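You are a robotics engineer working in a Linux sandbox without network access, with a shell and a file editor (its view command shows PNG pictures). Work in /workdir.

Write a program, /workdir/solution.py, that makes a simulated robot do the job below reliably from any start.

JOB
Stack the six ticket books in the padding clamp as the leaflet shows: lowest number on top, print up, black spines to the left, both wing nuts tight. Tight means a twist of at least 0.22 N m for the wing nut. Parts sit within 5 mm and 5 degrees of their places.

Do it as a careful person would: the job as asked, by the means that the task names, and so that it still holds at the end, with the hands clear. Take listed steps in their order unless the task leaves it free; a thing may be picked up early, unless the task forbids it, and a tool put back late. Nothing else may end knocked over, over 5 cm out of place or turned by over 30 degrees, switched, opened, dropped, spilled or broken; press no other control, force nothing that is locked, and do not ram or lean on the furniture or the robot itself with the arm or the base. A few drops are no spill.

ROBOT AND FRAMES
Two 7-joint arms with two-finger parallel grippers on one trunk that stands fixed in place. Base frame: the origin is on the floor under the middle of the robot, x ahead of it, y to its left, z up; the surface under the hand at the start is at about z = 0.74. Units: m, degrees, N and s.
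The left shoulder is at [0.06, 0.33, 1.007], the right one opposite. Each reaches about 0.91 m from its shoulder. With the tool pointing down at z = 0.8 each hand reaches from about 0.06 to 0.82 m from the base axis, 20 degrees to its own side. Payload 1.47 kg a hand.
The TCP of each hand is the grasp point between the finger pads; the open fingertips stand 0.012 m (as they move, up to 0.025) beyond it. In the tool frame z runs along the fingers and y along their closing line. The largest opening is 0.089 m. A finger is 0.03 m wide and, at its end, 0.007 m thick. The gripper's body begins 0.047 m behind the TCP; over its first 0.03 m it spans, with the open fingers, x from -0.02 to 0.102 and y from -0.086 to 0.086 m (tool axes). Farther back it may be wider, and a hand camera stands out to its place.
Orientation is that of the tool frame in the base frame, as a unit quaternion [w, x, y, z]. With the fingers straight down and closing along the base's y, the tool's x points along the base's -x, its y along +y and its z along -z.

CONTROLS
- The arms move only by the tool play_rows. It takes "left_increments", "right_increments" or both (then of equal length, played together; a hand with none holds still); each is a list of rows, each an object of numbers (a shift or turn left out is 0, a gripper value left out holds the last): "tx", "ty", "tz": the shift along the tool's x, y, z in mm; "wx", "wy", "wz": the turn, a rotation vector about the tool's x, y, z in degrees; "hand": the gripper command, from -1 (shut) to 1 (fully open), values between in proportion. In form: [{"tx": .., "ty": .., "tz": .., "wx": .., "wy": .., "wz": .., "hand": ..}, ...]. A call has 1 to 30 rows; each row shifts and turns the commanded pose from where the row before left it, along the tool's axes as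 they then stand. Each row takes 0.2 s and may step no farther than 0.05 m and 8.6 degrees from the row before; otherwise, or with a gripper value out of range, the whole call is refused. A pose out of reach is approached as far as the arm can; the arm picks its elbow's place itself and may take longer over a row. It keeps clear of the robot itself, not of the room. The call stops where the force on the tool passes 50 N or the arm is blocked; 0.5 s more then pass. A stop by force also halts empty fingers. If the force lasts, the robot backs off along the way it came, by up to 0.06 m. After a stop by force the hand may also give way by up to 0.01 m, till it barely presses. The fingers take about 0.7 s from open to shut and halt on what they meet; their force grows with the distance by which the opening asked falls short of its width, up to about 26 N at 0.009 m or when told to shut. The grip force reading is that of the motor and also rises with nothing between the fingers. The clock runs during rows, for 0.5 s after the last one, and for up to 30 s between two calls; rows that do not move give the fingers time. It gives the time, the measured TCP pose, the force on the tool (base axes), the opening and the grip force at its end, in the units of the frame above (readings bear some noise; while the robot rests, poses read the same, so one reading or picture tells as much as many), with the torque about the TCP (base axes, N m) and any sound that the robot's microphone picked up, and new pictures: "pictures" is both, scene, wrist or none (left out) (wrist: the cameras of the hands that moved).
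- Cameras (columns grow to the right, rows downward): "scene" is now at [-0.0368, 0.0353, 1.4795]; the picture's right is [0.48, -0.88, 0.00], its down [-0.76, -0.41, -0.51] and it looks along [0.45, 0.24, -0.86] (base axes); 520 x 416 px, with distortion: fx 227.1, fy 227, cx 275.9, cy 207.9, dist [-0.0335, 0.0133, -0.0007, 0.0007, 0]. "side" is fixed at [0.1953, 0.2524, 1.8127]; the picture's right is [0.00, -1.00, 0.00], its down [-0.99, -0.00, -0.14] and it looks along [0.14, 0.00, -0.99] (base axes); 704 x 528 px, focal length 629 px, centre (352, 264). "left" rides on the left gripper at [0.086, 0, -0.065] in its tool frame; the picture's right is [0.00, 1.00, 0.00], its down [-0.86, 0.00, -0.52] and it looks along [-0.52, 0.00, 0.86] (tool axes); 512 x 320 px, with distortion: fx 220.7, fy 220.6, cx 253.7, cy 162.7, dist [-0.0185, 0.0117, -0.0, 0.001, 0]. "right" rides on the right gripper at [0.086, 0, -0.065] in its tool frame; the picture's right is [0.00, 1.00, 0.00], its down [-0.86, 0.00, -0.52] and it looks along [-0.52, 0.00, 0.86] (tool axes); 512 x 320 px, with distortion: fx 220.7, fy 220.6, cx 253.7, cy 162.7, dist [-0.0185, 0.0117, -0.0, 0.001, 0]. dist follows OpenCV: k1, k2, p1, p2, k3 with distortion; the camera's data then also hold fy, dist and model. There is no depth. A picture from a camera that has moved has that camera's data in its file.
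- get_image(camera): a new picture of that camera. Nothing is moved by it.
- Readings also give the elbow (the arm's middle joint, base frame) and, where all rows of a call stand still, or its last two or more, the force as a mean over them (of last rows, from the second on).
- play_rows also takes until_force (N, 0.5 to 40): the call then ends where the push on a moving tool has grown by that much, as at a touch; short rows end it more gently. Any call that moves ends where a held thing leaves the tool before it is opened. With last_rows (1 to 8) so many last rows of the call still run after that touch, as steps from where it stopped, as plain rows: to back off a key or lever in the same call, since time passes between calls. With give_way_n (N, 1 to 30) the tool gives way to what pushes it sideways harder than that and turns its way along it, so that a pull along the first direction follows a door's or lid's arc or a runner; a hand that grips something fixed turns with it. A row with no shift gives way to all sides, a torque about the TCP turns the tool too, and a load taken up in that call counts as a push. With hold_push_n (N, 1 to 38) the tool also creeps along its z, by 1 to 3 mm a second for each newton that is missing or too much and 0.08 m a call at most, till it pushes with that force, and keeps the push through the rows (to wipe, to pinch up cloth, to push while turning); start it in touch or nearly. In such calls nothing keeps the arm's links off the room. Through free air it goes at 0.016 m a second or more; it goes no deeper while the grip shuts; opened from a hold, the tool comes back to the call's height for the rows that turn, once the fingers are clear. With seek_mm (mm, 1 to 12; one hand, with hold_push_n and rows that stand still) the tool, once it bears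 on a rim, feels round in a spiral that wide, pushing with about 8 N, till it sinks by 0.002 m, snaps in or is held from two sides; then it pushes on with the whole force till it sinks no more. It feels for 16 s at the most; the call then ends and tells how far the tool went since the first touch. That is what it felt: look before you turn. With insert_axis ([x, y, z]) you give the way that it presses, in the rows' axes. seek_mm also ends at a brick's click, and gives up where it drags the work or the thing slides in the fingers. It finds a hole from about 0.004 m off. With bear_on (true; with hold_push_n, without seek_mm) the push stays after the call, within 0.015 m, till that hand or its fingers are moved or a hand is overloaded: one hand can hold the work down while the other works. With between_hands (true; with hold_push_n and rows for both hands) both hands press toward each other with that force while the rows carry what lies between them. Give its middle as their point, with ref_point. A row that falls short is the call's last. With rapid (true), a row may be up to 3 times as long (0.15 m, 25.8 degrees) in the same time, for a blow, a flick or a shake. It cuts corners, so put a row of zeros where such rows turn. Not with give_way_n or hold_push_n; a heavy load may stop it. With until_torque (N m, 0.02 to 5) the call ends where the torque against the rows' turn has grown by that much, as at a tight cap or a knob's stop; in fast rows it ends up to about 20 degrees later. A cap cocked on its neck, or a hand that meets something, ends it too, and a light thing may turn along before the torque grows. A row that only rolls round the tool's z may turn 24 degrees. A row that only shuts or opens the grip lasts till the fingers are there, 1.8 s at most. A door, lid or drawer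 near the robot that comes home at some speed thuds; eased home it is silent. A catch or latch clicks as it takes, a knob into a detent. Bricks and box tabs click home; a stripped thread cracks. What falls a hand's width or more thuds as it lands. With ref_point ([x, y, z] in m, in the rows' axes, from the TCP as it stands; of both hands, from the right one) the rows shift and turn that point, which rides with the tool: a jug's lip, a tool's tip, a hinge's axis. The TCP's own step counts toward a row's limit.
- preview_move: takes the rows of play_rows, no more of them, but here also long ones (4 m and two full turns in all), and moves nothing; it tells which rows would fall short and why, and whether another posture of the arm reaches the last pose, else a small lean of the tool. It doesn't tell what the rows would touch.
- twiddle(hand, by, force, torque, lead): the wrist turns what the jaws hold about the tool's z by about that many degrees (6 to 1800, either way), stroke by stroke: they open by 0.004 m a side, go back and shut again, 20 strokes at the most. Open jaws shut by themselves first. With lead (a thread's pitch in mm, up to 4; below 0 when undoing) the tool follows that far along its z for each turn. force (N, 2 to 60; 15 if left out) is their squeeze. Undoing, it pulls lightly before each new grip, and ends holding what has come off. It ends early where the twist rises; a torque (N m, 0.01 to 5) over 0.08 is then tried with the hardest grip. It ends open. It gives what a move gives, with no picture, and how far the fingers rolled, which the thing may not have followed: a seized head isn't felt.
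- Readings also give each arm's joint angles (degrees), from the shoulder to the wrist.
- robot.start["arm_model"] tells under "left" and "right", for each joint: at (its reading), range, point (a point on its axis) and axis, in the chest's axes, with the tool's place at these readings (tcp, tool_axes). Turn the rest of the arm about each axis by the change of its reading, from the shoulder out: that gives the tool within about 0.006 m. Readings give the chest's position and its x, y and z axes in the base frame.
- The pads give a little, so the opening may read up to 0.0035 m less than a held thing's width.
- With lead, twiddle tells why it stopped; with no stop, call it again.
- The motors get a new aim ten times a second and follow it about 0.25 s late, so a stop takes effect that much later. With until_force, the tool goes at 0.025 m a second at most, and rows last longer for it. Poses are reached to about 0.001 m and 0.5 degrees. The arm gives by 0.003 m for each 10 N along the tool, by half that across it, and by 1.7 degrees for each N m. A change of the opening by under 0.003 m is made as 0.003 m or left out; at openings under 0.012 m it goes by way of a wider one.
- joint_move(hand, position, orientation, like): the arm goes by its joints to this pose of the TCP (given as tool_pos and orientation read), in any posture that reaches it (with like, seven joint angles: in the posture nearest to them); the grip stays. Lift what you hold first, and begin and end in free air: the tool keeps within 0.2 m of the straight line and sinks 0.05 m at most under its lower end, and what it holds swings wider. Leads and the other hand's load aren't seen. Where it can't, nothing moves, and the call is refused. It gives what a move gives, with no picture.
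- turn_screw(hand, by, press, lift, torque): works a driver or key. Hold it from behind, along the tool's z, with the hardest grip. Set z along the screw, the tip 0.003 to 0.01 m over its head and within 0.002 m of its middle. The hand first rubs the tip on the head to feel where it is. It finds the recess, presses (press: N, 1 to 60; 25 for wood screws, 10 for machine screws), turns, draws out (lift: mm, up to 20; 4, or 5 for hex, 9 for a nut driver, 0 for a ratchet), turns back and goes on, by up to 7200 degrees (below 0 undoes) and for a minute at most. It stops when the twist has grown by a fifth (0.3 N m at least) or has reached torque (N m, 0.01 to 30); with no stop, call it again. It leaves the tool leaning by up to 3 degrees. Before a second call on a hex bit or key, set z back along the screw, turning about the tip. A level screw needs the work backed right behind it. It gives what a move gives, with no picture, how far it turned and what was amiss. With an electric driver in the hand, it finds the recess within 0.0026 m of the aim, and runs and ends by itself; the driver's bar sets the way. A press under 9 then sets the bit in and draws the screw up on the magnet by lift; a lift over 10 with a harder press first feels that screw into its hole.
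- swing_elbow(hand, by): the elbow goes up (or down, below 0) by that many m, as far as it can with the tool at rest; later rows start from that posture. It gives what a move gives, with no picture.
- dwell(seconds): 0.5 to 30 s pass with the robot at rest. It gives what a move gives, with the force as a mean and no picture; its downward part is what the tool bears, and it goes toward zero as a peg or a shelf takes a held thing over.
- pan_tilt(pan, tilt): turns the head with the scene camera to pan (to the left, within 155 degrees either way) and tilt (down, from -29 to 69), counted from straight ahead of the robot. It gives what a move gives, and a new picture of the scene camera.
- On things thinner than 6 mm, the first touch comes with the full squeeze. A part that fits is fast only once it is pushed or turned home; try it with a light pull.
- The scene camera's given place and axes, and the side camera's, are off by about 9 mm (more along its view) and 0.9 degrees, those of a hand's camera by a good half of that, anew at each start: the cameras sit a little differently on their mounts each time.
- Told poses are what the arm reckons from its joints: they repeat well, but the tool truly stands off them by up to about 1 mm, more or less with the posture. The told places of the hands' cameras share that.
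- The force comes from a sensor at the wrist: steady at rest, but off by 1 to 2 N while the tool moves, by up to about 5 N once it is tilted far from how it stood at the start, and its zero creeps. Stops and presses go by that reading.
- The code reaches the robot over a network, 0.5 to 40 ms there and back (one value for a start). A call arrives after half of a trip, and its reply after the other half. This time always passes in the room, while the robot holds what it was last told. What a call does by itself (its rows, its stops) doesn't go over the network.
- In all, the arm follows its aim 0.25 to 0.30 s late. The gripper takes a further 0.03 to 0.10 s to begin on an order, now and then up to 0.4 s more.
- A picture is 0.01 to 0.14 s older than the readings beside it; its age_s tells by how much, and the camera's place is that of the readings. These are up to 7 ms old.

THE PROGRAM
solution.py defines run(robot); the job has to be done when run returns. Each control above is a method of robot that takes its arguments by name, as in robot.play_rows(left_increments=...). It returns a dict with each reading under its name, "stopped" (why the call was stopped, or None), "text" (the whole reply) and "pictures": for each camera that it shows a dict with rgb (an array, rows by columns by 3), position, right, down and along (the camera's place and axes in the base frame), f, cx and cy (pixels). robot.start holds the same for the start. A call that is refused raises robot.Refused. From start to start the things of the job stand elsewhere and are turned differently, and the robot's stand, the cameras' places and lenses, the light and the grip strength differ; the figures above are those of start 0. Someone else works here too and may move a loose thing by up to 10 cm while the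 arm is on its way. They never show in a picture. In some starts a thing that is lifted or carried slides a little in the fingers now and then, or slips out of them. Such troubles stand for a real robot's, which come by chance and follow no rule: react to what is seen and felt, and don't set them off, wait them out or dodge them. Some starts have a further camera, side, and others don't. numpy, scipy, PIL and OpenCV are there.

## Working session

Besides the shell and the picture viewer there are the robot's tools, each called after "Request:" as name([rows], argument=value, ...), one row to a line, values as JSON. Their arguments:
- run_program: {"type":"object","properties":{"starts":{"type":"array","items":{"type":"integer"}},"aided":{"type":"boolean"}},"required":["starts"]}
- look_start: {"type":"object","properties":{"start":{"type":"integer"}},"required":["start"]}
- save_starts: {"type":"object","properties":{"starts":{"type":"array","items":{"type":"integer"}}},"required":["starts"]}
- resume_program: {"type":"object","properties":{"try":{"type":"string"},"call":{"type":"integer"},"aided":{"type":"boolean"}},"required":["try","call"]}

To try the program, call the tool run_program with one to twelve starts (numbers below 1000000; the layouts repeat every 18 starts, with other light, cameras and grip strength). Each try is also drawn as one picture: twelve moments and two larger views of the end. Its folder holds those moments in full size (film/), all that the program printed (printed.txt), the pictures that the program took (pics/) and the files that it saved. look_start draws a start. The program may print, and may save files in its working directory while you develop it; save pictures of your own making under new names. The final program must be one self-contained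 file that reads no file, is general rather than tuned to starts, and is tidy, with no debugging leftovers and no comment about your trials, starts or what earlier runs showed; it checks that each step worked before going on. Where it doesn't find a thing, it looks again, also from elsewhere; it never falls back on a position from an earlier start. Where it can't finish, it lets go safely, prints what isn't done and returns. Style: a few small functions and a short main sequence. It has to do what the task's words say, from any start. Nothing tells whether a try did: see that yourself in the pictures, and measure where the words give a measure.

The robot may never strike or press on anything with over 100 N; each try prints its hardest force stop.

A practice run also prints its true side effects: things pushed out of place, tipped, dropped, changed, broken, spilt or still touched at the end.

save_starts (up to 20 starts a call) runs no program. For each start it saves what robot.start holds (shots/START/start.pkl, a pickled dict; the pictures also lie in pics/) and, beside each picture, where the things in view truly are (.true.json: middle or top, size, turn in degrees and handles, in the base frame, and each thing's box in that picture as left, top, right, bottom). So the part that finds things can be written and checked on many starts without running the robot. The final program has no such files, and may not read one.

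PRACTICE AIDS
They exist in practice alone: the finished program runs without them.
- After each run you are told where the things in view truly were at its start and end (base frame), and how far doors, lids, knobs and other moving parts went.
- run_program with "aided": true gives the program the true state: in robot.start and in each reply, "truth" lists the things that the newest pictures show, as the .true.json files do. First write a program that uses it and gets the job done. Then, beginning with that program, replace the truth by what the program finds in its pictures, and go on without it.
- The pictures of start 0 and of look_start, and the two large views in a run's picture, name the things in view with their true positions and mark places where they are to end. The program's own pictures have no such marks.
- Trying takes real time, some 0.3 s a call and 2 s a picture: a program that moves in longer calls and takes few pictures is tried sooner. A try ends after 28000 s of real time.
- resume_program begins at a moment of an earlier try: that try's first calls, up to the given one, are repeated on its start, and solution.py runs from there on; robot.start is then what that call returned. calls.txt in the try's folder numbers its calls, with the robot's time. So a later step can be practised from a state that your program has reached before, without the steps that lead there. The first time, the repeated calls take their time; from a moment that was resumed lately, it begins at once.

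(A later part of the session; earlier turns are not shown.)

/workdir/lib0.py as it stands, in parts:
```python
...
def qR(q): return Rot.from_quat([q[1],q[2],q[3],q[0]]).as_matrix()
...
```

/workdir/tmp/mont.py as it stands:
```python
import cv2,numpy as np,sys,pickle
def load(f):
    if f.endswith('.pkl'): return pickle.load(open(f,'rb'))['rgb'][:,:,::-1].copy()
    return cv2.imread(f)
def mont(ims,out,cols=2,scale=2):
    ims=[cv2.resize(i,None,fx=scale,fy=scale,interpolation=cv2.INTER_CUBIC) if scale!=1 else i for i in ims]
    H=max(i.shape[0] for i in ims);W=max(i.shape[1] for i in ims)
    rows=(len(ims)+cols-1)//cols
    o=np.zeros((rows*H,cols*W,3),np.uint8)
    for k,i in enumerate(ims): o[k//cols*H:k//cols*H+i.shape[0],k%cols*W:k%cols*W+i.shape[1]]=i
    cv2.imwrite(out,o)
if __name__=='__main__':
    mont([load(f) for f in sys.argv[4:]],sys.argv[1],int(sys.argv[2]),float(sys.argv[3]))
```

```bash
cd /workdir; cut -c1-130 runs/006_start5/printed.txt | head -42
```

```text
move right ->[ 0.3502 -0.3501  1.0503] err 0.4mm 0.1deg q [24.6, -40.4, -20.3, 135.5, -13.0, 83.2, -169.6] F [0.1, 0.0, 0.4] w 0.0
jmove left [0.4195, 0.4007, 0.9797] [29.1, -25.5, -35.4, 134.7, -15.5, 67.3, -87.3] t 3.7
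every row is in reach
jm [-0.5  0.7 -0.3] [-0.16 -0.    0.16] [29.1, -25.5, -35.4, 134.7, -15.5, 67.3, -87.3] 3.7
x+.25 [-0.6  0.2  0.1] [-0.16 -0.   -0.16] [29.2, -25.6, -35.4, 134.7, -15.6, 67.3, -87.4] 4.5
x+.25 [-0.8  0.2  0.1] [-0.16 -0.   -0.16] [29.2, -25.5, -35.4, 134.7, -15.6, 67.3, -87.4] 5.2
x+.25 [-0.   0.5  0. ] [-0.08 -0.08 -0.16] [29.2, -25.4, -35.5, 134.6, -15.6, 67.2, -87.5] 5.9
x+.25 [-0.4  0.5  0. ] [-0.08 -0.08 -0.16] [29.2, -25.4, -35.5, 134.6, -15.6, 67.2, -87.5] 6.7
x+.25 [-0.4 -0.4 -0.1] [-0.08 -0.08 -0.16] [29.3, -25.3, -35.4, 134.6, -15.5, 67.2, -87.4] 7.4
x+.25 [-0.8 -0.3 -0.1] [-0.08 -0.08 -0.16] [29.3, -25.3, -35.4, 134.6, -15.5, 67.2, -87.4] 8.1
x+.25 [-1.  -0.3 -0.1] [-0.08 -0.08 -0.16] [29.3, -25.3, -35.4, 134.6, -15.5, 67.2, -87.4] 8.8
x+.25 [-0.2 -0.1  0. ] [-0.08 -0.08 -0.16] [29.3, -25.1, -35.5, 134.4, -15.4, 67.2, -87.5] 9.6
x+.25 [-0.5 -0.1  0. ] [-0.08 -0.08 -0.16] [29.3, -25.1, -35.5, 134.4, -15.4, 67.1, -87.5] 10.3
x+.25 [-0.8 -0.1  0. ] [-0.08 -0.08 -0.16] [29.3, -25.1, -35.5, 134.4, -15.4, 67.1, -87.5] 11.1
x+.25 [-1.  -0.1  0. ] [-0.08 -0.08 -0.16] [29.3, -25.1, -35.5, 134.4, -15.4, 67.1, -87.5] 11.8
x+.25 [-1.3 -0.1  0. ] [-0.08 -0.08 -0.16] [29.3, -25.1, -35.5, 134.4, -15.4, 67.1, -87.5] 12.5
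y+.25 [-1.3 -0.4  0. ] [-0.08 -0.08 -0.16] [29.3, -25.1, -35.5, 134.4, -15.4, 67.2, -87.5] 13.2
y+.25 [-0.2  0.   0.2] [-0.08 -0.08 -0.16] [29.4, -24.9, -35.6, 134.2, -15.3, 67.1, -87.6] 14.0
y+.25 [-0.3 -0.2  0.1] [-0.08 -0.08 -0.16] [29.4, -24.9, -35.6, 134.3, -15.4, 67.1, -87.6] 14.7
y+.25 [-0.2 -0.5  0.1] [-0.08 -0.08 -0.16] [29.4, -24.9, -35.6, 134.3, -15.4, 67.1, -87.6] 15.4
y+.25 [-0.6  0.3  0. ] [-0.08 -0.08 -0.  ] [29.3, -25.0, -35.7, 134.3, -15.4, 67.1, -87.7] 16.2
y+.25 [-0.6 -0.1  0. ] [-0.08 -0.08 -0.16] [29.3, -25.0, -35.7, 134.3, -15.4, 67.1, -87.7] 16.9
y+.25 [-0.6 -0.2  0. ] [-0.08 -0.08 -0.16] [29.3, -25.0, -35.7, 134.3, -15.4, 67.1, -87.7] 17.6
y+.25 [-0.6 -0.6  0. ] [-0.08 -0.08 -0.16] [29.3, -25.0, -35.7, 134.3, -15.4, 67.1, -87.7] 18.4
z-.25 [-0.6 -0.6  0.2] [-0.08 -0.08 -0.16] [29.3, -25.0, -35.7, 134.3, -15.4, 67.1, -87.7] 19.1
z-.25 [-0.6 -0.6  0.5] [-0.08 -0.08 -0.16] [29.3, -25.0, -35.7, 134.3, -15.4, 67.1, -87.7] 19.8
z-.25 [-0.6 -0.6  0.7] [-0.08 -0.08 -0.16] [29.3, -25.0, -35.7, 134.3, -15.4, 67.1, -87.7] 20.6
z-.25 [-0.6 -0.7 -0.1] [-0.08 -0.08 -0.16] [29.3, -24.9, -35.7, 134.4, -15.4, 66.9, -87.7] 21.3
z-.25 [-0.6 -0.7  0.2] [-0.08 -0.08 -0.16] [29.3, -24.9, -35.7, 134.4, -15.4, 66.9, -87.7] 22.0
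z-.25 [-0.6 -0.7  0.5] [-0.08 -0.08 -0.16] [29.3, -24.9, -35.7, 134.4, -15.4, 66.9, -87.7] 22.8
up fast [-0.5 -0.5  0.4] [-0.08 -0.08 -0.16] [29.2, -25.7, -34.7, 131.8, -15.1, 70.3, -87.7] 23.5
dn fast [-0.5  0.  -0.1] [-0.16 -0.   -0.  ] [29.0, -24.8, -35.6, 134.4, -15.3, 66.9, -87.9] 24.2
up fast [-0.4 -0.7  0.3] [ 0.   -0.16 -0.16] [29.0, -25.6, -34.5, 131.8, -15.0, 70.2, -87.8] 25.0
dn fast [-1.1  0.   0.1] [-0.16 -0.   -0.  ] [28.8, -24.8, -35.4, 134.5, -15.2, 66.9, -87.9] 25.7
up fast [-0.8 -0.4  0.5] [ 0.   -0.16 -0.16] [28.8, -25.6, -34.3, 131.8, -15.0, 70.3, -87.9] 26.4
dn fast [-0.6 -0.6 -0.2] [-0.16 -0.   -0.  ] [28.6, -24.6, -35.2, 134.4, -15.1, 66.8, -88.0] 27.2
up fast [-1.1 -0.5  0.7] [-0.08 -0.24 -0.  ] [28.5, -25.6, -34.1, 131.9, -14.9, 70.3, -87.9] 27.9
dn fast [-1.1 -0.6  0.2] [-0.16 -0.   -0.  ] [28.4, -24.7, -35.0, 134.5, -15.0, 66.8, -88.1] 28.6
dn slow [-0.4 -0.5 -0.1] [-0.08 -0.08 -0.08] [28.2, -24.5, -34.8, 134.5, -14.9, 66.7, -88.2] 32.3
dn slow [-0.7 -0.6  0.6] [-0.08 -0.08 -0.08] [27.9, -24.5, -34.6, 134.5, -14.8, 66.8, -88.3] 36.0
dn slow [ 0.  -0.8 -0. ] [-0.08 -0.08 -0.08] [27.8, -24.4, -34.4, 134.5, -14.7, 66.6, -88.4] 39.6
dn slow [-0.8 -0.3  0.5] [-0.08 -0.08 -0.08] [29.2, -24.9, -35.7, 134.4, -15.4, 67.0, -87.8] 43.3
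```

```bash
cd /workdir; cat > tmp/geo.py <<'E'
import numpy as np, cv2, pickle, itertools
from scipy.spatial.transform import Rotation as Rot
from scipy.optimize import least_squares
class Cam:
    def __init__(s,p,corr=np.zeros(6)):
        s.p=p; s.rgb=p['rgb']; s.K=np.array([[p['f'],0,p['cx']],[0,p.get('fy',p['f']),p['cy']],[0,0,1]]); s.d=np.array(p.get('dist',np.zeros(5)),float)
        s.M0=Rot.from_matrix(np.c_[p['right'],p['down'],p['along']]).as_matrix(); s.c0=np.array(p['position'],float); s.set(corr)
    def set(s,corr): s.c=s.c0+s.M0@corr[:3]; s.M=s.M0@Rot.from_rotvec(corr[3:]).as_matrix()
    def proj(s,P):
        Q=(np.asarray(P,float).reshape(-1,3)-s.c)@s.M
        return cv2.projectPoints(Q,np.zeros(3),np.zeros(3),s.K,s.d)[0][:,0]
    def norm(s,uv):
        n=cv2.undistortPoints(np.asarray(uv,float).reshape(-1,1,2),s.K,s.d)[:,0]; n=np.c_[n,np.ones(len(n))]; return n/np.linalg.norm(n,axis=1)[:,None]
    def rays(s,uv): return s.norm(uv)@s.M.T
    def onz(s,uv,z):
        r=s.rays(uv); return s.c+r*((z-s.c[2])/r[:,2])[:,None]
    def ortho(s,z,x0,x1,y0,y1,res):
        X,Y=np.meshgrid(np.arange(x0,x1,res),np.arange(y0,y1,res),indexing='ij')
        uv=s.proj(np.c_[X.ravel(),Y.ravel(),np.full(X.size,z)]).reshape(*X.shape,2).astype(np.float32)
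        return cv2.remap(s.rgb,uv[...,0],uv[...,1],cv2.INTER_CUBIC)
def matches(cams):
    sift=cv2.SIFT_create(contrastThreshold=0.02,enable_precise_upscale=True); F=[]
    for c in cams:
        k,d=sift.detectAndCompute(cv2.cvtColor(c.rgb,cv2.COLOR_RGB2GRAY),None); F.append((c.norm([q.pt for q in k]),d))
    out=[]
    for i,j in itertools.combinations(range(len(cams)),2):
        m=[(a.queryIdx,a.trainIdx) for a,b in cv2.BFMatcher().knnMatch(F[i][1],F[j][1],k=2) if a.distance<0.8*b.distance]
        if not m: continue
        m=np.array(m); a,b=F[i][0][m[:,0]],F[j][0][m[:,1]]
        e,P=gap(cams[i],cams[j],a,b); ok=(abs(e)<12)&(abs(P[:,2]-0.77)<0.06)
        if ok.sum()>5: out.append((i,j,a[ok],b[ok]))
    return out
def gap(ci,cj,a,b):
    u=a@ci.M.T; v=b@cj.M.T; n=np.cross(u,v); nn=np.linalg.norm(n,axis=1); d=cj.c-ci.c
    s=np.einsum('ij,ij->i',np.cross(d,v),n)/nn**2; t=np.einsum('ij,ij->i',np.cross(d,u),n)/nn**2
    return (n@d)/nn/np.hypot(s,t)*220, ci.c+u*s[:,None]
def calib(cams,free=False,M=None):
    M=M or matches(cams); n=len(cams)
    def f(x):
        for k,c in enumerate(cams): c.set(x[:6]+(x[6+6*k:12+6*k] if free else 0))
        r=[gap(cams[i],cams[j],a,b)[0] for i,j,a,b in M]
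        if free: r.append((x[6:].reshape(-1,6)/np.r_[[3e-4]*3,[6e-4]*3]).ravel()*0.3)
        return np.concatenate(r)
    x=np.zeros(6+6*n*free)
    for s in (3,0.4): 
        o=least_squares(f,x,loss='cauchy',f_scale=s,x_scale=1e-3); x=o.x
    r=f(x); return x,np.median(abs(r)),len(r)
E
cat > tmp/t1.py <<'E'
import sys; sys.path.insert(0,'tmp')
from geo import *
np.set_printoptions(precision=2,suppress=True,linewidth=150)
D='runs/005_start5/'
cams=[Cam(pickle.load(open(D+f'cal{i:02d}.pkl','rb'))) for i in range(13)]
sc=np.r_[[1e3]*3,[57.3]*3]
for sub in [range(13),[0,3,4,7,8],[1,2,5,6,9],[0,2,4,6,8,10],[1,3,5,7,9],[2,3,6,7]]:
    cs=[cams[i] for i in sub]
    for c in cs:c.set(np.zeros(6))
    x,m,n=calib(cs); print(list(sub),x*sc,m,n)
for c in cams:c.set(np.zeros(6))
x,m,n=calib(cams,True); print(x[:6]*sc,m,n); print(x[6:].reshape(-1,6)*sc)
pickle.dump(x,open('tmp/cal5.pkl','wb'))
E
python3 tmp/t1.py
```

```text
[0, 1, 2, 3, 4, 5, 6, 7, 8, 9, 10, 11, 12] [-0.26  7.64  3.64  0.22 -0.78  0.94] 0.37119486272860924 2256Traceback (most recent call last):
  File "/workdir/tmp/t1.py", line 10, in <module>
    x,m,n=calib(cs); print(list(sub),x*sc,m,n)
          ~~~~~^^^^
  File "/workdir/tmp/geo.py", line 46, in calib
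    o=least_squares(f,x,loss='cauchy',f_scale=s,x_scale=1e-3); x=o.x
    return func(*args, **kwargs)
    vector_fun = VectorFunction(
        fun_wrapped,
    ...<6 lines>...
        workers=workers
    )
    self._update_fun()
    ~~~~~~~~~~~~~~~~^^
    self.f = self.fun_wrapped(xp_copy(self.x))
             ~~~~~~~~~~~~~~~~^^^^^^^^^^^^^^^^^
    return np.atleast_1d(self.fun(x))
                         ~~~~~~~~^^^
    return self.f(x, *self.args, **self.kwargs)
           ~~~~~~^^^^^^^^^^^^^^^^^^^^^^^^^^^^^^
  File "/workdir/tmp/geo.py", line 43, in f
    return np.concatenate(r)
           ~~~~~~~~~~~~~~^^^
ValueError: need at least one array to concatenate
```

```bash
cd /workdir; cat >> tmp/geo.py <<'E'
def fingermask():
    m=np.full((320,512),255,np.uint8)
    cv2.fillPoly(m,[np.array([[135,195],[185,195],[185,320],[30,320]]),np.array([[328,195],[380,195],[485,320],[328,320]])],0)
    m[:4]=m[-4:]=0;m[:,:4]=m[:,-4:]=0
    return m
def lkmatches(cams,box,z=0.768,res=0.001):
    x0,x1,y0,y1=box; O=[]
    for c in cams:
        X,Y=np.meshgrid(np.arange(x0,x1,res),np.arange(y0,y1,res),indexing='ij')
        uv=c.proj(np.c_[X.ravel(),Y.ravel(),np.full(X.size,z)]).reshape(*X.shape,2).astype(np.float32)
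        g=cv2.remap(c.rgb[...,1].astype(np.float32),uv[...,0],uv[...,1],cv2.INTER_CUBIC,borderMode=cv2.BORDER_REPLICATE)
        g=np.log(np.maximum(g,0)+20); g=cv2.GaussianBlur(g,(0,0),1.0)-cv2.GaussianBlur(g,(0,0),12)
        m=cv2.erode(cv2.remap(fingermask(),uv[...,0],uv[...,1],cv2.INTER_NEAREST),np.ones((15,15),np.uint8))
        O.append((np.clip(128+120*g,0,255).astype(np.uint8),m))
    out=[]
    for i,j in itertools.combinations(range(len(cams)),2):
        a=cv2.goodFeaturesToTrack(O[i][0],150,0.05,8,mask=O[i][1]&O[j][1],blockSize=7)
        if a is None: continue
        k=dict(winSize=(15,15),maxLevel=3)
        b,s1,e=cv2.calcOpticalFlowPyrLK(O[i][0],O[j][0],a,None,**k); a2,s2,_=cv2.calcOpticalFlowPyrLK(O[j][0],O[i][0],b,None,**k)
        ok=(s1&s2).ravel().astype(bool)&(np.linalg.norm(a2-a,axis=2).ravel()<0.3)&(e.ravel()<10)
        if ok.sum()<5: continue
        def ray(c,q):
            P=np.c_[x0+q[:,0,1]*res,y0+q[:,0,0]*res,np.full(len(q),z)]; d=(P-c.c)@c.M; return d/np.linalg.norm(d,axis=1)[:,None]
        out.append((i,j,ray(cams[i],a[ok]),ray(cams[j],b[ok])))
    return out
E
cat > tmp/t1.py <<'E'
import sys; sys.path.insert(0,'tmp')
from geo import *
np.set_printoptions(precision=2,suppress=True,linewidth=150)
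D='runs/005_start5/'
cams=[Cam(pickle.load(open(D+f'cal{i:02d}.pkl','rb'))) for i in range(13)]
sc=np.r_[[1e3]*3,[57.3]*3]; box=(0.30,0.62,-0.1,0.58)
for sub in [[0,3,4,7,8],[1,2,5,6,9],[0,2,4,6,8,10],[1,3,5,7,9],[2,3,6,7],range(13)]:
    cs=[cams[i] for i in sub]
    for c in cs:c.set(np.zeros(6))
    for it in range(2):
        x,m,n=calib(cs,M=lkmatches(cs,box)); print(list(sub),x*sc,round(m,2),n)
x,m,n=calib(cams,True,M=lkmatches(cams,box)); print(x[:6]*sc,m,n); print(x[6:].reshape(-1,6)*sc)
pickle.dump(x,open('tmp/cal5.pkl','wb'))
E
time python3 tmp/t1.py
```

```text
[0, 3, 4, 7, 8] [-3.20e+06 -7.31e+06  2.66e+08 -3.94e-01 -4.98e-01 -4.24e+01] 0.35 474Traceback (most recent call last):
  File "/workdir/tmp/t1.py", line 11, in <module>
    x,m,n=calib(cs,M=lkmatches(cs,box)); print(list(sub),x*sc,round(m,2),n)
          ~~~~~^^^^^^^^^^^^^^^^^^^^^^^^
  File "/workdir/tmp/geo.py", line 46, in calib
    o=least_squares(f,x,loss='cauchy',f_scale=s,x_scale=1e-3); x=o.x
    return func(*args, **kwargs)
    vector_fun = VectorFunction(
        fun_wrapped,
    ...<6 lines>...
        workers=workers
    )
    self._update_fun()
    ~~~~~~~~~~~~~~~~^^
    self.f = self.fun_wrapped(xp_copy(self.x))
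             ~~~~~~~~~~~~~~~~^^^^^^^^^^^^^^^^^
    return np.atleast_1d(self.fun(x))
                         ~~~~~~~~^^^
    return self.f(x, *self.args, **self.kwargs)
           ~~~~~~^^^^^^^^^^^^^^^^^^^^^^^^^^^^^^
  File "/workdir/tmp/geo.py", line 43, in f
    return np.concatenate(r)
           ~~~~~~~~~~~~~~^^^
ValueError: need at least one array to concatenate

real	0m2.100s
user	0m2.708s
sys	0m0.393s
```

```bash
cd /workdir; python3 - <<'E'
s=open('tmp/geo.py').read()
s=s.replace("        if free: r.append(","        r.append(x[:6]/np.r_[[5e-3]*3,[1e-2]*3]*0.3)\n        if free: r.append(")
s=s.replace("o=least_squares(f,x,loss='cauchy',f_scale=s,x_scale=1e-3); x=o.x","""w=np.ones(len(f(x)))
        for it in range(4):
            r=f(x); w=1/np.sqrt(1+(r/s)**2); w[-(6+6*n*free):]=1
            x=least_squares(lambda x:f(x)*w,x,x_scale=1e-3,max_nfev=3).x""")
open('tmp/geo.py','w').write(s)
E
time python3 tmp/t1.py
```

```text
[0, 3, 4, 7, 8] [  5.63 -24.53   1.19  -0.02  -0.74  -0.17] 0.32 480
[0, 3, 4, 7, 8] [-0.1  -6.17  0.19 -0.2  -0.8   0.04] 0.22 43
[1, 2, 5, 6, 9] [-3.   -0.46 -3.08  0.29 -0.22 -0.17] 0.15 372
[1, 2, 5, 6, 9] [-2.81 -0.27 -3.08  0.29 -0.25 -0.12] 0.15 377
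[0, 2, 4, 6, 8, 10] [ 0.17  1.6   4.   -0.53 -0.86  1.03] 0.38 781
[0, 2, 4, 6, 8, 10] [ 0.16  1.7   1.6  -0.51 -0.83  0.63] 0.41 802
[1, 3, 5, 7, 9] [-2.73  8.32 -1.44  0.26 -0.3   0.2 ] 0.18 372
[1, 3, 5, 7, 9] [-2.9   8.38 -0.29  0.27 -0.28  0.18] 0.19 387
[2, 3, 6, 7] [ 0.31  1.88  6.65 -0.63 -0.86 -0.1 ] 0.24 221
[2, 3, 6, 7] [ 0.31  1.77  7.7  -0.64 -0.87 -0.08] 0.23 205
[0, 1, 2, 3, 4, 5, 6, 7, 8, 9, 10, 11, 12] [ 0.35  0.85  9.88 -0.32 -0.79  0.63] 0.62 4203
[0, 1, 2, 3, 4, 5, 6, 7, 8, 9, 10, 11, 12] [ 0.48  1.19  4.08 -0.34 -0.72  0.5 ] 0.58 4224
[-1.59  7.82  4.01  0.24 -0.55  0.24] 0.047712126341914275 4371
[[-0.23  0.32 -1.19 -0.03 -0.01 -0.02]
 [ 0.54  0.3  -0.37 -0.02  0.04 -0.02]
 [ 0.51 -0.38  0.17  0.02  0.05 -0.  ]
 [-0.2   0.34 -0.65 -0.04 -0.01 -0.06]
 [-0.6  -0.04 -0.12  0.01 -0.02 -0.04]
 [ 0.67 -0.28  0.72  0.    0.07  0.02]
 [ 0.45  0.1   0.21 -0.02  0.01  0.02]
 [-0.12  0.12  0.7  -0.01 -0.    0.06]
 [-0.75  0.15  0.71 -0.02 -0.09  0.06]
 [ 0.2   0.02  0.2   0.01  0.04 -0.01]
 [-0.84 -0.34 -0.45  0.04 -0.06 -0.02]
 [-0.15 -0.29  0.15  0.05 -0.02 -0.02]
 [ 0.52  0.02 -0.06  0.01  0.02  0.02]]
real	0m20.495s
user	0m28.277s
sys	0m2.333s
```

```bash
cd /workdir; cat > tmp/t2.py <<'E'
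import sys; sys.path.insert(0,'tmp'); sys.path.insert(0,'.')
from geo import *
from lib0 import qR
from mont import mont
np.set_printoptions(precision=4,suppress=True,linewidth=150)
D='runs/005_start5/'; x=pickle.load(open('tmp/cal5.pkl','rb'))
A=[];B=[]
for i in range(13):
    p=pickle.load(open(D+f'cal{i:02d}.pkl','rb')); c=Cam(p); r=p['reading']; R=qR(r['left_orientation'])
    A.append(R.T@(c.c-r['left_tool_pos'])); B.append(R.T@c.M)
print(np.mean(A,0),np.std(A,0)); Bm=Rot.from_matrix(B).mean().as_matrix(); print(Bm, np.degrees(np.arcsin(-Bm[0,2])))
ims=[]
for n in ('fing1','fing0','fing-1'):
    p=pickle.load(open(D+n+'.pkl','rb')); w=p['reading']['left_width']
    q=dict(p); q['position']=np.mean(A,0); q['right'],q['down'],q['along']=Bm.T; c=Cam(q,x[:6])
    tip=0.012+np.sqrt(0.055**2-(w/2-0.00894)**2)-0.042039
    im=(255*(p['rgb'][:,:,::-1]/255.)**0.5).astype(np.uint8); S=4
    im=cv2.resize(im,None,fx=S,fy=S,interpolation=cv2.INTER_CUBIC)
    for s in(-1,1):
        for P in [(0.015,s*w/2,tip),(-0.015,s*w/2,tip),(0.015,s*(w/2+0.007),tip),(0.015,s*w/2,tip-0.03),(-0.015,s*w/2,tip-0.03)]:
            u=(c.proj(P)[0]+0.5)*S-0.5; cv2.circle(im,tuple(int(round(v)) for v in u),2,(0,0,255),-1)
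    ims.append(im[180*S:,90*S:420*S])
mont(ims,'tmp/a.png',1,0.75)
E
python3 tmp/t2.py
```

```text
[ 0.0871 -0.0001 -0.0646] [0.0003 0.0003 0.0002]
[[-0.0018 -0.8558 -0.5172]
 [ 1.     -0.0016 -0.0008]
 [-0.0001 -0.5172  0.8558]] 31.146307656439742
```

View /workdir/tmp/a.png

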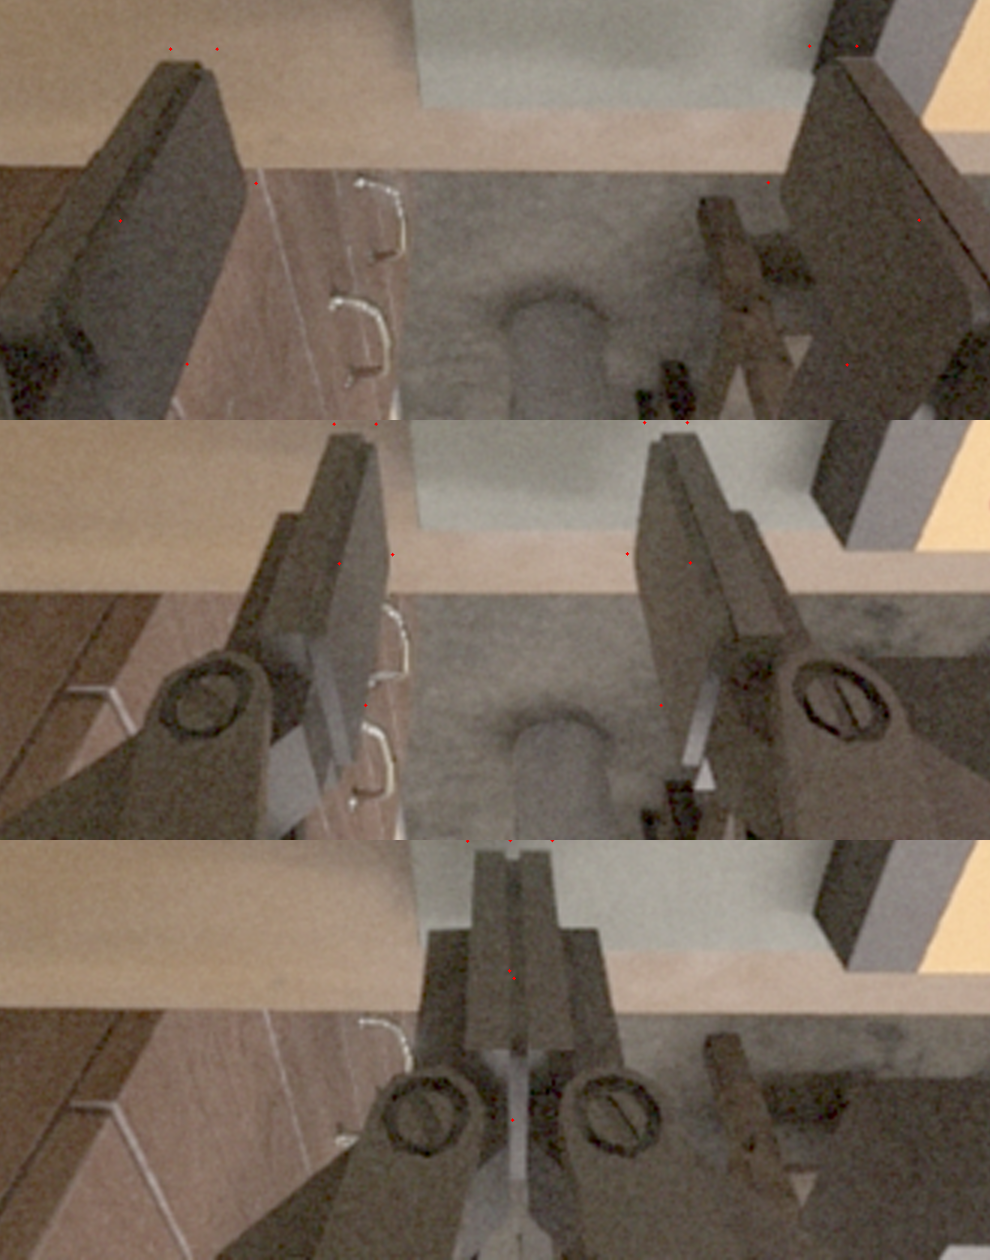

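```bash
cd /workdir; cat > tmp/t3.py <<'E'
import sys; sys.path.insert(0,'tmp'); sys.path.insert(0,'.')
from geo import *
from lib0 import qR
import glob
np.set_printoptions(precision=2,suppress=True,linewidth=150)
for f in sorted(glob.glob('runs/005_start5/cal*.pkl'))+sorted(glob.glob('runs/005_start5/nut0[0-4].pkl')):
    p=pickle.load(open(f,'rb')); c=Cam(p); r=p['reading']; R=qR(r['left_orientation'])
    print(f[-9:],R.T@(c.c-r['left_tool_pos'])*1000, 'world diff',(c.c-r['left_tool_pos']-R@[0.086,0,-0.065])*1000,Rot.from_matrix(R.T@c.M@np.array([[0,-.8558,-.5172],[1,0,0],[0,-.5172,.8558]]).T).as_rotvec(degrees=True))
for i in range(0,18,2):
    s=pickle.load(open(f'shots/{i}/start.pkl','rb'))
    print(i,*[qR(s[h+'_orientation']).T@(s['pictures'][h]['position']-s[h+'_tool_pos'])*1000 for h in('left','right')],s['pictures']['left']['f'],s['pictures']['left']['cx'],s['pictures']['left']['cy'],s['pictures']['left']['rgb'].shape,s['pictures']['scene']['f'],(qR(s['left_orientation']).T@s['pictures']['left']['along']).round(3).tolist())
E
python3 tmp/t3.py
```

```text
cal00.pkl [ 87.28   0.49 -64.48] world diff [-1.45 -0.    0.21] [-0.16  0.02  0.14]
cal01.pkl [ 87.37   0.3  -64.55] world diff [-1.39 -0.19 -0.45] [-0.11  0.02  0.07]
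cal02.pkl [ 86.68   0.03 -65.03] world diff [-0.04 -0.68  0.04] [-0.07 -0.09  0.04]
cal03.pkl [ 86.76   0.07 -64.61] world diff [-0.07 -0.85  0.06] [-0.13 -0.11  0.18]
cal04.pkl [ 86.77  -0.51 -64.63] world diff [0.97 0.19 0.08] [ 0.06 -0.07  0.07]
cal05.pkl [ 86.77  -0.58 -64.27] world diff [ 0.92  0.28 -0.73] [ 0.1  -0.04  0.03]
cal06.pkl [ 87.25  -0.46 -64.62] world diff [ 0.46  1.25 -0.38] [0.01 0.1  0.13]
cal07.pkl [ 87.45  -0.23 -64.35] world diff [0.83 1.36 0.19] [ 0.09 -0.03  0.11]
cal08.pkl [ 87.72   0.25 -64.06] world diff [-0.76  1.82  0.08] [-0.04  0.09  0.06]
cal09.pkl [ 87.4    0.18 -64.57] world diff [-0.55  1.3  -0.42] [-0.01  0.1   0.08]
cal10.pkl [ 87.22  -0.25 -64.51] world diff [1.2  0.26 0.52] [ 0.05 -0.02  0.18]
cal11.pkl [ 86.99  -0.35 -64.79] world diff [1.01 0.35 0.06] [ 0.04 -0.04  0.13]
cal12.pkl [ 87.    -0.25 -64.72] world diff [ 1.04  0.25 -0.01] [0.07 0.07 0.1 ]
nut00.pkl [ 87.15  -0.43 -64.77] world diff [1.1  0.42 0.4 ] [ 0.07 -0.02  0.12]
nut01.pkl [ 87.   -0.4 -64.8] world diff [ 1.   0.4 -0.2] [0.09 0.   0.12]
nut02.pkl [ 86.73  -0.38 -64.63] world diff [ 0.5   0.38 -0.64] [ 0.13 -0.04  0.05]
nut03.pkl [ 86.81  -0.11 -64.43] world diff [ 0.1  -0.5  -0.85] [ 0.03 -0.18  0.11]
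nut04.pkl [ 86.74  -0.16 -64.49] world diff [ 0.17 -0.73 -0.51] [-0.03 -0.04  0.1 ]
0 [ 85.8    0.17 -65.  ] [ 85.87   0.47 -64.77] 220.7 253.7 162.7 (320, 512, 3) 227.1 [-0.516, 0.001, 0.856]
2 [ 86.8   -0.23 -64.9 ] [ 86.6   0.  -64.9] 220.7 253.7 162.7 (320, 512, 3) 225.8 [-0.517, 0.001, 0.856]
4 [ 86.4   0.4 -65.1] [ 86.5   0.4 -64.9] 220.7 253.7 162.7 (320, 512, 3) 220.0 [-0.517, -0.0, 0.856]
6 [ 85.77  -0.13 -65.07] [ 85.9    0.17 -65.  ] 220.7 253.7 162.7 (320, 512, 3) 222.4 [-0.516, -0.001, 0.857]
8 [ 86.     0.13 -64.9 ] [ 86.     0.13 -64.9 ] 220.7 253.7 162.7 (320, 512, 3) 215.1 [-0.517, 0.001, 0.856]
10 [ 86.67   0.17 -65.27] [ 86.7   -0.13 -64.7 ] 220.7 253.7 162.7 (320, 512, 3) 232.1 [-0.517, 0.001, 0.856]
12 [ 85.7  -0.5 -64.9] [ 86.   -0.3 -64.9] 220.7 253.7 162.7 (320, 512, 3) 260.4 [-0.517, 0.002, 0.856]
14 [ 86.37   0.23 -65.27] [ 87.     0.27 -64.7 ] 220.7 253.7 162.7 (320, 512, 3) 217.6 [-0.518, 0.001, 0.855]
16 [ 86.44   0.24 -64.95] [ 87.5   0.6 -64.4] 220.7 253.7 162.7 (320, 512, 3) 244.5 [-0.515, -0.001, 0.857]
```

```bash
cd /workdir; cat > tmp/t1.py <<'E'
import sys; sys.path.insert(0,'tmp'); sys.path.insert(0,'.')
from geo import *
from lib0 import qR
np.set_printoptions(precision=2,suppress=True,linewidth=150)
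D='runs/005_start5/'
MOUNT=np.array([[0,-.8558,-.5172],[1,0,0],[0,-.5172,.8558]])
def viatool(p,mode):
    q=dict(p); r=p['reading']; R=qR(r[p['cam']+'_orientation'])
    if mode==2: R=np.c_[p['right'],p['down'],p['along']]@MOUNT.T
    if mode: q['position']=r[p['cam']+'_tool_pos']+R@[0.086,0,-0.065]; q['right'],q['down'],q['along']=(R@MOUNT).T
    return q
sc=np.r_[[1e3]*3,[57.3]*3]; box=(0.30,0.62,-0.1,0.58)
if __name__=='__main__':
  x0=pickle.load(open('tmp/cal5.pkl','rb'))
  for mode in (0,1,2):
    cams=[Cam(viatool(pickle.load(open(D+f'cal{i:02d}.pkl','rb')),mode),x0[:6]) for i in range(13)]
    M=lkmatches(cams,box)
    x,m,n=calib(cams,M=M); print(mode,x*sc,round(m,2),n)
    x,m,n=calib(cams,True,M=M); print(x[:6]*sc,m,n,'rms dev',(x[6:].reshape(-1,6)*sc).std(0))
    if mode:
      print(np.array([np.r_[c.c-c.c0,Rot.from_matrix(c.M@(c.M0@Rot.from_rotvec(x[3:6]).as_matrix()).T).as_rotvec()]-np.r_[c.M0@x[:3],0,0,0] for c in cams])*sc)
E
python3 tmp/t1.py
```

```text
0 [ 0.63  1.04  1.47 -0.33 -0.67  0.09] 0.65 4303
[-1.61  7.87  4.    0.24 -0.55  0.24] 0.046551846344550764 4381 rms dev [0.5  0.24 0.55 0.03 0.04 0.03]
1 [-0.01  0.24  5.29 -0.39 -0.78  0.88] 0.56 4298
[-0.34  2.24  5.76 -0.39 -0.78  0.62] 0.14317986004040875 4376 rms dev [0.55 0.51 0.65 0.14 0.06 0.07]
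[[-0.07 -0.48  1.56  0.06 -0.26 -0.04]
 [-0.06 -0.09  1.08 -0.03  0.08  0.09]
 [-0.41 -0.08 -0.57 -0.15  0.05  0.06]
 [ 0.51  0.78 -0.68  0.07 -0.02  0.07]
 [-0.07 -0.96 -0.02  0.16  0.15 -0.03]
 [-0.22 -0.29 -0.69 -0.08 -0.04  0.05]
 [ 0.37 -0.27  0.25  0.11  0.    0.05]
 [ 0.17  1.26 -0.02 -0.21  0.15  0.08]
 [-0.21 -0.33 -0.4  -0.06  0.08 -0.18]
 [ 0.65 -0.15 -0.73  0.15  0.02 -0.03]
 [-0.55  0.95 -0.    0.01 -0.07 -0.02]
 [-0.64  0.2   0.27  0.01 -0.08 -0.01]
 [ 0.52 -0.54 -0.05 -0.05 -0.12 -0.  ]]
2 [ 0.23 -0.01  0.62 -0.32 -0.61  0.  ] 0.7 4314
[-0.87  0.93  0.09 -0.06 -0.19 -0.01] 1.1386924389817774 4392 rms dev [0.64 0.24 0.22 0.01 0.01 0.  ]
[[-0.37 -0.07 -0.09 -0.02 -0.01  0.  ]
 [ 0.32 -0.89  0.21 -0.02 -0.01 -0.01]
 [ 0.69 -0.06  0.01 -0.   -0.01 -0.01]
 [-0.55  0.65 -0.7  -0.   -0.01 -0.  ]
 [-0.35 -1.16  0.04  0.03  0.    0.  ]
 [ 0.14  0.29  0.1   0.01 -0.   -0.  ]
 [-0.22  0.13  0.12  0.    0.   -0.  ]
 [ 0.76 -0.39  0.05 -0.    0.01  0.  ]
 [ 0.47  0.33  0.13 -0.02  0.01 -0.  ]
 [-0.3  -0.33 -0.05 -0.01  0.01 -0.01]
 [-0.34  0.84 -0.1   0.02  0.01  0.01]
 [-0.09  0.32  0.04  0.01  0.   -0.  ]
 [-0.15  0.33  0.24  0.01  0.   -0.  ]]
```

```bash
cd /workdir; cat >> tmp/geo.py <<'E'
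def gn(f,x,prior,scales=(5,3,2,1,1,0.5,0.5,0.3,0.3),sig=0.3):
    x=x.copy()
    for s in scales:
        r=f(x); J=np.array([(f(x+1e-6*e)-r)/1e-6 for e in np.eye(len(x))]).T
        w=1/(1+(r/s)**2)/sig**2; H=J.T@(J*w[:,None])+np.diag(prior**-2.)
        x=x-np.linalg.solve(H,J.T@(w*r)+x/prior**2)
    return x,np.sqrt(np.diag(np.linalg.inv(H)))
def calib(cams,free=False,M=None,dev=(5e-4,8e-4)):
    n=len(cams)
    def f(x):
        for k,c in enumerate(cams): c.set(x[:6]+(x[6+6*k:12+6*k] if free else 0))
        return np.concatenate([gap(cams[i],cams[j],a,b)[0] for i,j,a,b in M])
    prior=np.r_[[5e-3]*3,[1e-2]*3,np.tile(np.repeat(dev,3),n*free)]
    x,sd=gn(f,np.zeros(len(prior)),prior); r=f(x); calib.sd=sd[:6]
    return x,np.median(abs(r)),len(r)
E
cat > tmp/t1.py <<'E'
import sys; sys.path.insert(0,'tmp'); sys.path.insert(0,'.')
from geo import *
from lib0 import qR
np.set_printoptions(precision=2,suppress=True,linewidth=150)
D='runs/005_start5/'
MOUNT=np.array([[0,-.8558,-.5172],[1,0,0],[0,-.5172,.8558]])
def viatool(p,mode):
    q=dict(p); r=p['reading']; R=qR(r[p['cam']+'_orientation'])
    if mode==2: R=np.c_[p['right'],p['down'],p['along']]@MOUNT.T
    if mode: q['position']=r[p['cam']+'_tool_pos']+R@[0.086,0,-0.065]; q['right'],q['down'],q['along']=(R@MOUNT).T
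    return q
sc=np.r_[[1e3]*3,[57.3]*3]; box=(0.30,0.62,-0.1,0.58)
if __name__=='__main__':
  x0=pickle.load(open('tmp/cal5.pkl','rb'))
  for mode in (0,1,2):
    cams=[Cam(viatool(pickle.load(open(D+f'cal{i:02d}.pkl','rb')),mode),x0[:6]) for i in range(13)]
    M=lkmatches(cams,box)
    x,m,n=calib(cams,M=M); print(mode,'rigid',x*sc,round(m,2),n)
    x,m,n=calib(cams,True,M=M); print('  free',x[:6]*sc,'sd',calib.sd*sc,round(m,3),'rms dev',(x[6:].reshape(-1,6)*sc).std(0))
    if mode==0:
      for sub in [[0,3,4,7,8],[1,2,5,6,9],[0,2,4,6,8,10],[1,3,5,7,9],[2,3,6,7]]:
        cs=[Cam(cams[i].p) for i in sub]
        x,m,n=calib(cs,True,M=lkmatches(cs,box)); print('  ',sub,x[:6]*sc,'sd',calib.sd*sc,round(m,2),n)
E
python3 tmp/t1.py
```

```text
0 rigid [ 0.22  1.06  7.85 -0.32 -0.86  1.11] 0.6 4297
  free [-1.58  7.86  3.77  0.24 -0.55  0.26] sd [0.17 0.22 1.56 0.02 0.02 0.06] 0.044 rms dev [0.57 0.27 0.57 0.02 0.04 0.04]
   [0, 3, 4, 7, 8] [ 0.16  2.16 -2.92 -0.58 -0.81 -0.18] sd [0.03 0.   4.11 0.02 0.02 0.57] 0.45 474
   [1, 2, 5, 6, 9] [-2.34  0.39  0.28  0.22 -0.32 -0.08] sd [1.64 4.99 4.98 0.04 0.28 0.47] 0.05 366
   [0, 2, 4, 6, 8, 10] [-1.83  7.79  1.57  0.24 -0.58  0.28] sd [0.25 0.32 3.48 0.04 0.03 0.12] 0.05 775
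   [1, 3, 5, 7, 9] [-1.48  7.95  0.75  0.2  -0.51  0.22] sd [0.42 0.47 3.8  0.05 0.07 0.14] 0.05 366
   [2, 3, 6, 7] [-1.62  7.59 -0.01  0.15 -0.5   0.04] sd [0.49 0.63 4.04 0.08 0.08 0.19] 0.07 215
1 rigid [-0.09 -0.05  7.28 -0.38 -0.85  1.12] 0.56 4292
  free [-1.24  4.91  5.74  0.04 -0.63  0.43] sd [0.17 0.21 1.55 0.02 0.02 0.06] 0.071 rms dev [0.9  1.06 0.55 0.17 0.11 0.06]
2 rigid [-0.05  0.02  6.77 -0.37 -0.81  1.  ] 0.57 4308
  free [-1.67  6.51  3.88  0.23 -0.56  0.26] sd [0.17 0.22 1.56 0.02 0.02 0.06] 0.045 rms dev [0.55 0.25 0.61 0.02 0.04 0.04]
```

```bash
cd /workdir; mkdir -p src; cat > src/a_core.py <<'E'
import itertools

import cv2
import numpy as np
from scipy.spatial.transform import Rotation

UP = np.array([0.0, 0.0, 1.0])
CAMERA_PLACE = np.array([0.086, 0.0, -0.065])
CAMERA_AXES = Rotation.from_euler("ZX", [90, -31.15], degrees=True).as_matrix()


def turn(axis, degrees):
    return Rotation.from_rotvec(np.multiply(axis, degrees), degrees=True).as_matrix()


def rotvec(R):
    return Rotation.from_matrix(R).as_rotvec(degrees=True)


def wrap(degrees, period=360):
    return (degrees + period / 2) % period - period / 2


def heading(v):
    return np.degrees(np.arctan2(v[1], v[0]))


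def swing(a, b):
    """The shortest rotation that takes the unit vector a to b."""
    axis = np.cross(a, b)
    return turn(axis / (np.linalg.norm(axis) + 1e-12), np.degrees(np.arccos(np.clip(a @ b, -1, 1))))


def pose(p=(0, 0, 0), R=np.eye(3)):
    T = np.eye(4)
    T[:3, :3], T[:3, 3] = R, p
    return T


def shifted(T, v):
    return pose(T[:3, 3] + v, T[:3, :3])


def apply(T, points):
    return np.asarray(points) @ T[:3, :3].T + T[:3, 3]


def down(yaw, lean=0):
    """Tool axes: fingers down, the camera's side towards yaw, the fingers leaning that way by lean."""
    return turn(UP, yaw) @ np.diag([1.0, -1.0, -1.0]) @ turn([0, 1, 0], lean)


def yaw_and_lean(R):
    lean = swing(-UP, R[:, 2])
    return heading(lean.T @ R[:, 0]), rotvec(lean)


class View:
    """A hand camera's picture, placed by the tool's pose and the camera's measured mount."""

    def __init__(self, picture, tcp, arm):
        self.rgb, self.arm, self.opening = picture["rgb"], arm, arm.width
        self.K = np.array([[picture["f"], 0, picture["cx"]], [0, picture["fy"], picture["cy"]], [0, 0, 1]])
        self.dist = np.array(picture["dist"], float)
        axes = np.c_[picture["right"], picture["down"], picture["along"]] @ CAMERA_AXES.T
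        self.tool = pose(tcp, Rotation.from_matrix(axes).as_matrix())


class Arm:
    """One arm. It keeps track of the commanded pose, since rows count from there."""

    def __init__(self, robot, side):
        self.robot, self.side, self.reading = robot, side, robot.start
        self.shoulder = np.add(robot.start["chest position"], robot.start["arm_model"][side]["point"][0])
        self.mount = pose(CAMERA_PLACE, CAMERA_AXES)
        self.aim = self.pose
        roll = self.get("joint angles")[6] * (1 if side == "left" else -1)
        about = self.bearing(self.aim) + roll
        self.yaw = about + wrap(yaw_and_lean(self.aim[:3, :3])[0] - about)

    def get(self, name):
        return self.reading[f"{self.side}_{name}"]

    @property
    def pose(self):
        return pose(self.get("tool_pos"), Rotation.from_quat(self.get("orientation"), scalar_first=True).as_matrix())

    @property
    def width(self):
        return self.get("width")

    def bearing(self, T):
        return heading(apply(T, [0, 0, -0.25]) - self.shoulder)

    def play(self, rows, **options):
        for first in range(0, len(rows), 30):
            self.reading = self.robot.play_rows(**{f"{self.side}_increments": rows[first:first + 30]}, **options)
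            if self.reading["stopped"]:
                return False
        return True

    def rows_to(self, T, step):
        yaw, lean = yaw_and_lean(T[:3, :3])
        yaw = self.bearing(T) + wrap(yaw - self.bearing(T))
        start, yaw0, lean0 = self.aim[:3, 3], self.yaw, yaw_and_lean(self.aim[:3, :3])[1]
        angle = abs(yaw - yaw0) + np.linalg.norm(lean - lean0)
        count = int(max(np.linalg.norm(T[:3, 3] - start) / step, angle / 8)) + 1
        rows = []
        for s in np.arange(1, count + 1) / count:
            self.yaw = yaw0 + s * (yaw - yaw0)
            after = pose(start + s * (T[:3, 3] - start), turn(lean0 + s * (lean - lean0), 1) @ down(self.yaw))
            change = np.linalg.inv(self.aim) @ after
            values = np.r_[change[:3, 3] * 1000, rotvec(change[:3, :3])]
            rows.append(dict(zip(("tx", "ty", "tz", "wx", "wy", "wz"), values.tolist())))
            self.aim = after
        return rows

    def move(self, *poses, step=0.04, opening=None, **options):
        """Goes through the poses; False if the move was stopped."""
        rows = [row for T in poses for row in self.rows_to(T, step)]
        if opening is not None:
            rows[0]["hand"] = opening / 0.0445 - 1
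        done = self.play(rows + [{}], **options)
        error = np.linalg.inv(self.aim) @ self.pose
        share = 0.5 if done else 1.0
        self.aim = self.aim @ pose(share * error[:3, 3], turn(rotvec(error[:3, :3]), share))
        self.yaw += wrap(yaw_and_lean(self.aim[:3, :3])[0] - self.yaw)
        return done

    def look(self):
        picture = self.robot.get_image(camera=self.side)["pictures"][self.side]
        return View(picture, self.get("tool_pos"), self)


def vantage(target, yaw, lean, distance):
    """The tool pose from which the camera sees target a little above the picture's middle."""
    R = down(yaw, lean)
    sight = R @ CAMERA_AXES @ [0, -0.1, 1]
    return pose(target - distance * sight - R @ CAMERA_PLACE, R)
E
python3 -c "
exec(open('src/a_core.py').read()); print(CAMERA_AXES.round(4))"
cat > body.py <<'E'
import pickle
def run(robot):
    L,R=Arm(robot,'left'),Arm(robot,'right'); out=[]
    def snap(a,tag):
        r=robot.get_image(camera=a.side)
        out.append(dict(tag=tag,side=a.side,pic=r['pictures'][a.side],tcp=a.get('tool_pos'),width=a.width,truth=r['truth']))
        print(tag,a.side,np.round((a.pose-a.aim)[:3,3]*1000,1),a.get('joint angles'),round(a.yaw)); return r['truth']
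    R.move(pose([0.28,-0.42,1.05],down(0)))
    L.move(vantage(np.array([0.44,0.2,0.75]),0,28,0.45)); T=snap(L,'over')
    b=[t for t in T if t['name']=='top bar'][0]['centre']; c=np.array([b[0]-0.164+0.045,b[1],0.752])
    for a,s in((L,1),(R,-1)):
        for k,(dy,yaw,lean,d) in enumerate([(0.0,-50*s,10,0.33),(0.14,-90*s,5,0.34),(0.27,0,28,0.33),(0.14,80*s,10,0.33)]):
            T=vantage(c+[0,s*dy,0],yaw if a is L else (yaw if k else 50),lean,d)
            a.move(T); snap(a,f's{k}')
        a.move(pose([0.28,s*0.52,1.05],down(0)))
    pickle.dump(out,open('views.pkl','wb'))
E
cat src/a_core.py body.py > solution.py
```

```text
[[ 0.     -0.8558 -0.5173]
 [ 1.      0.      0.    ]
 [ 0.     -0.5173  0.8558]]
```

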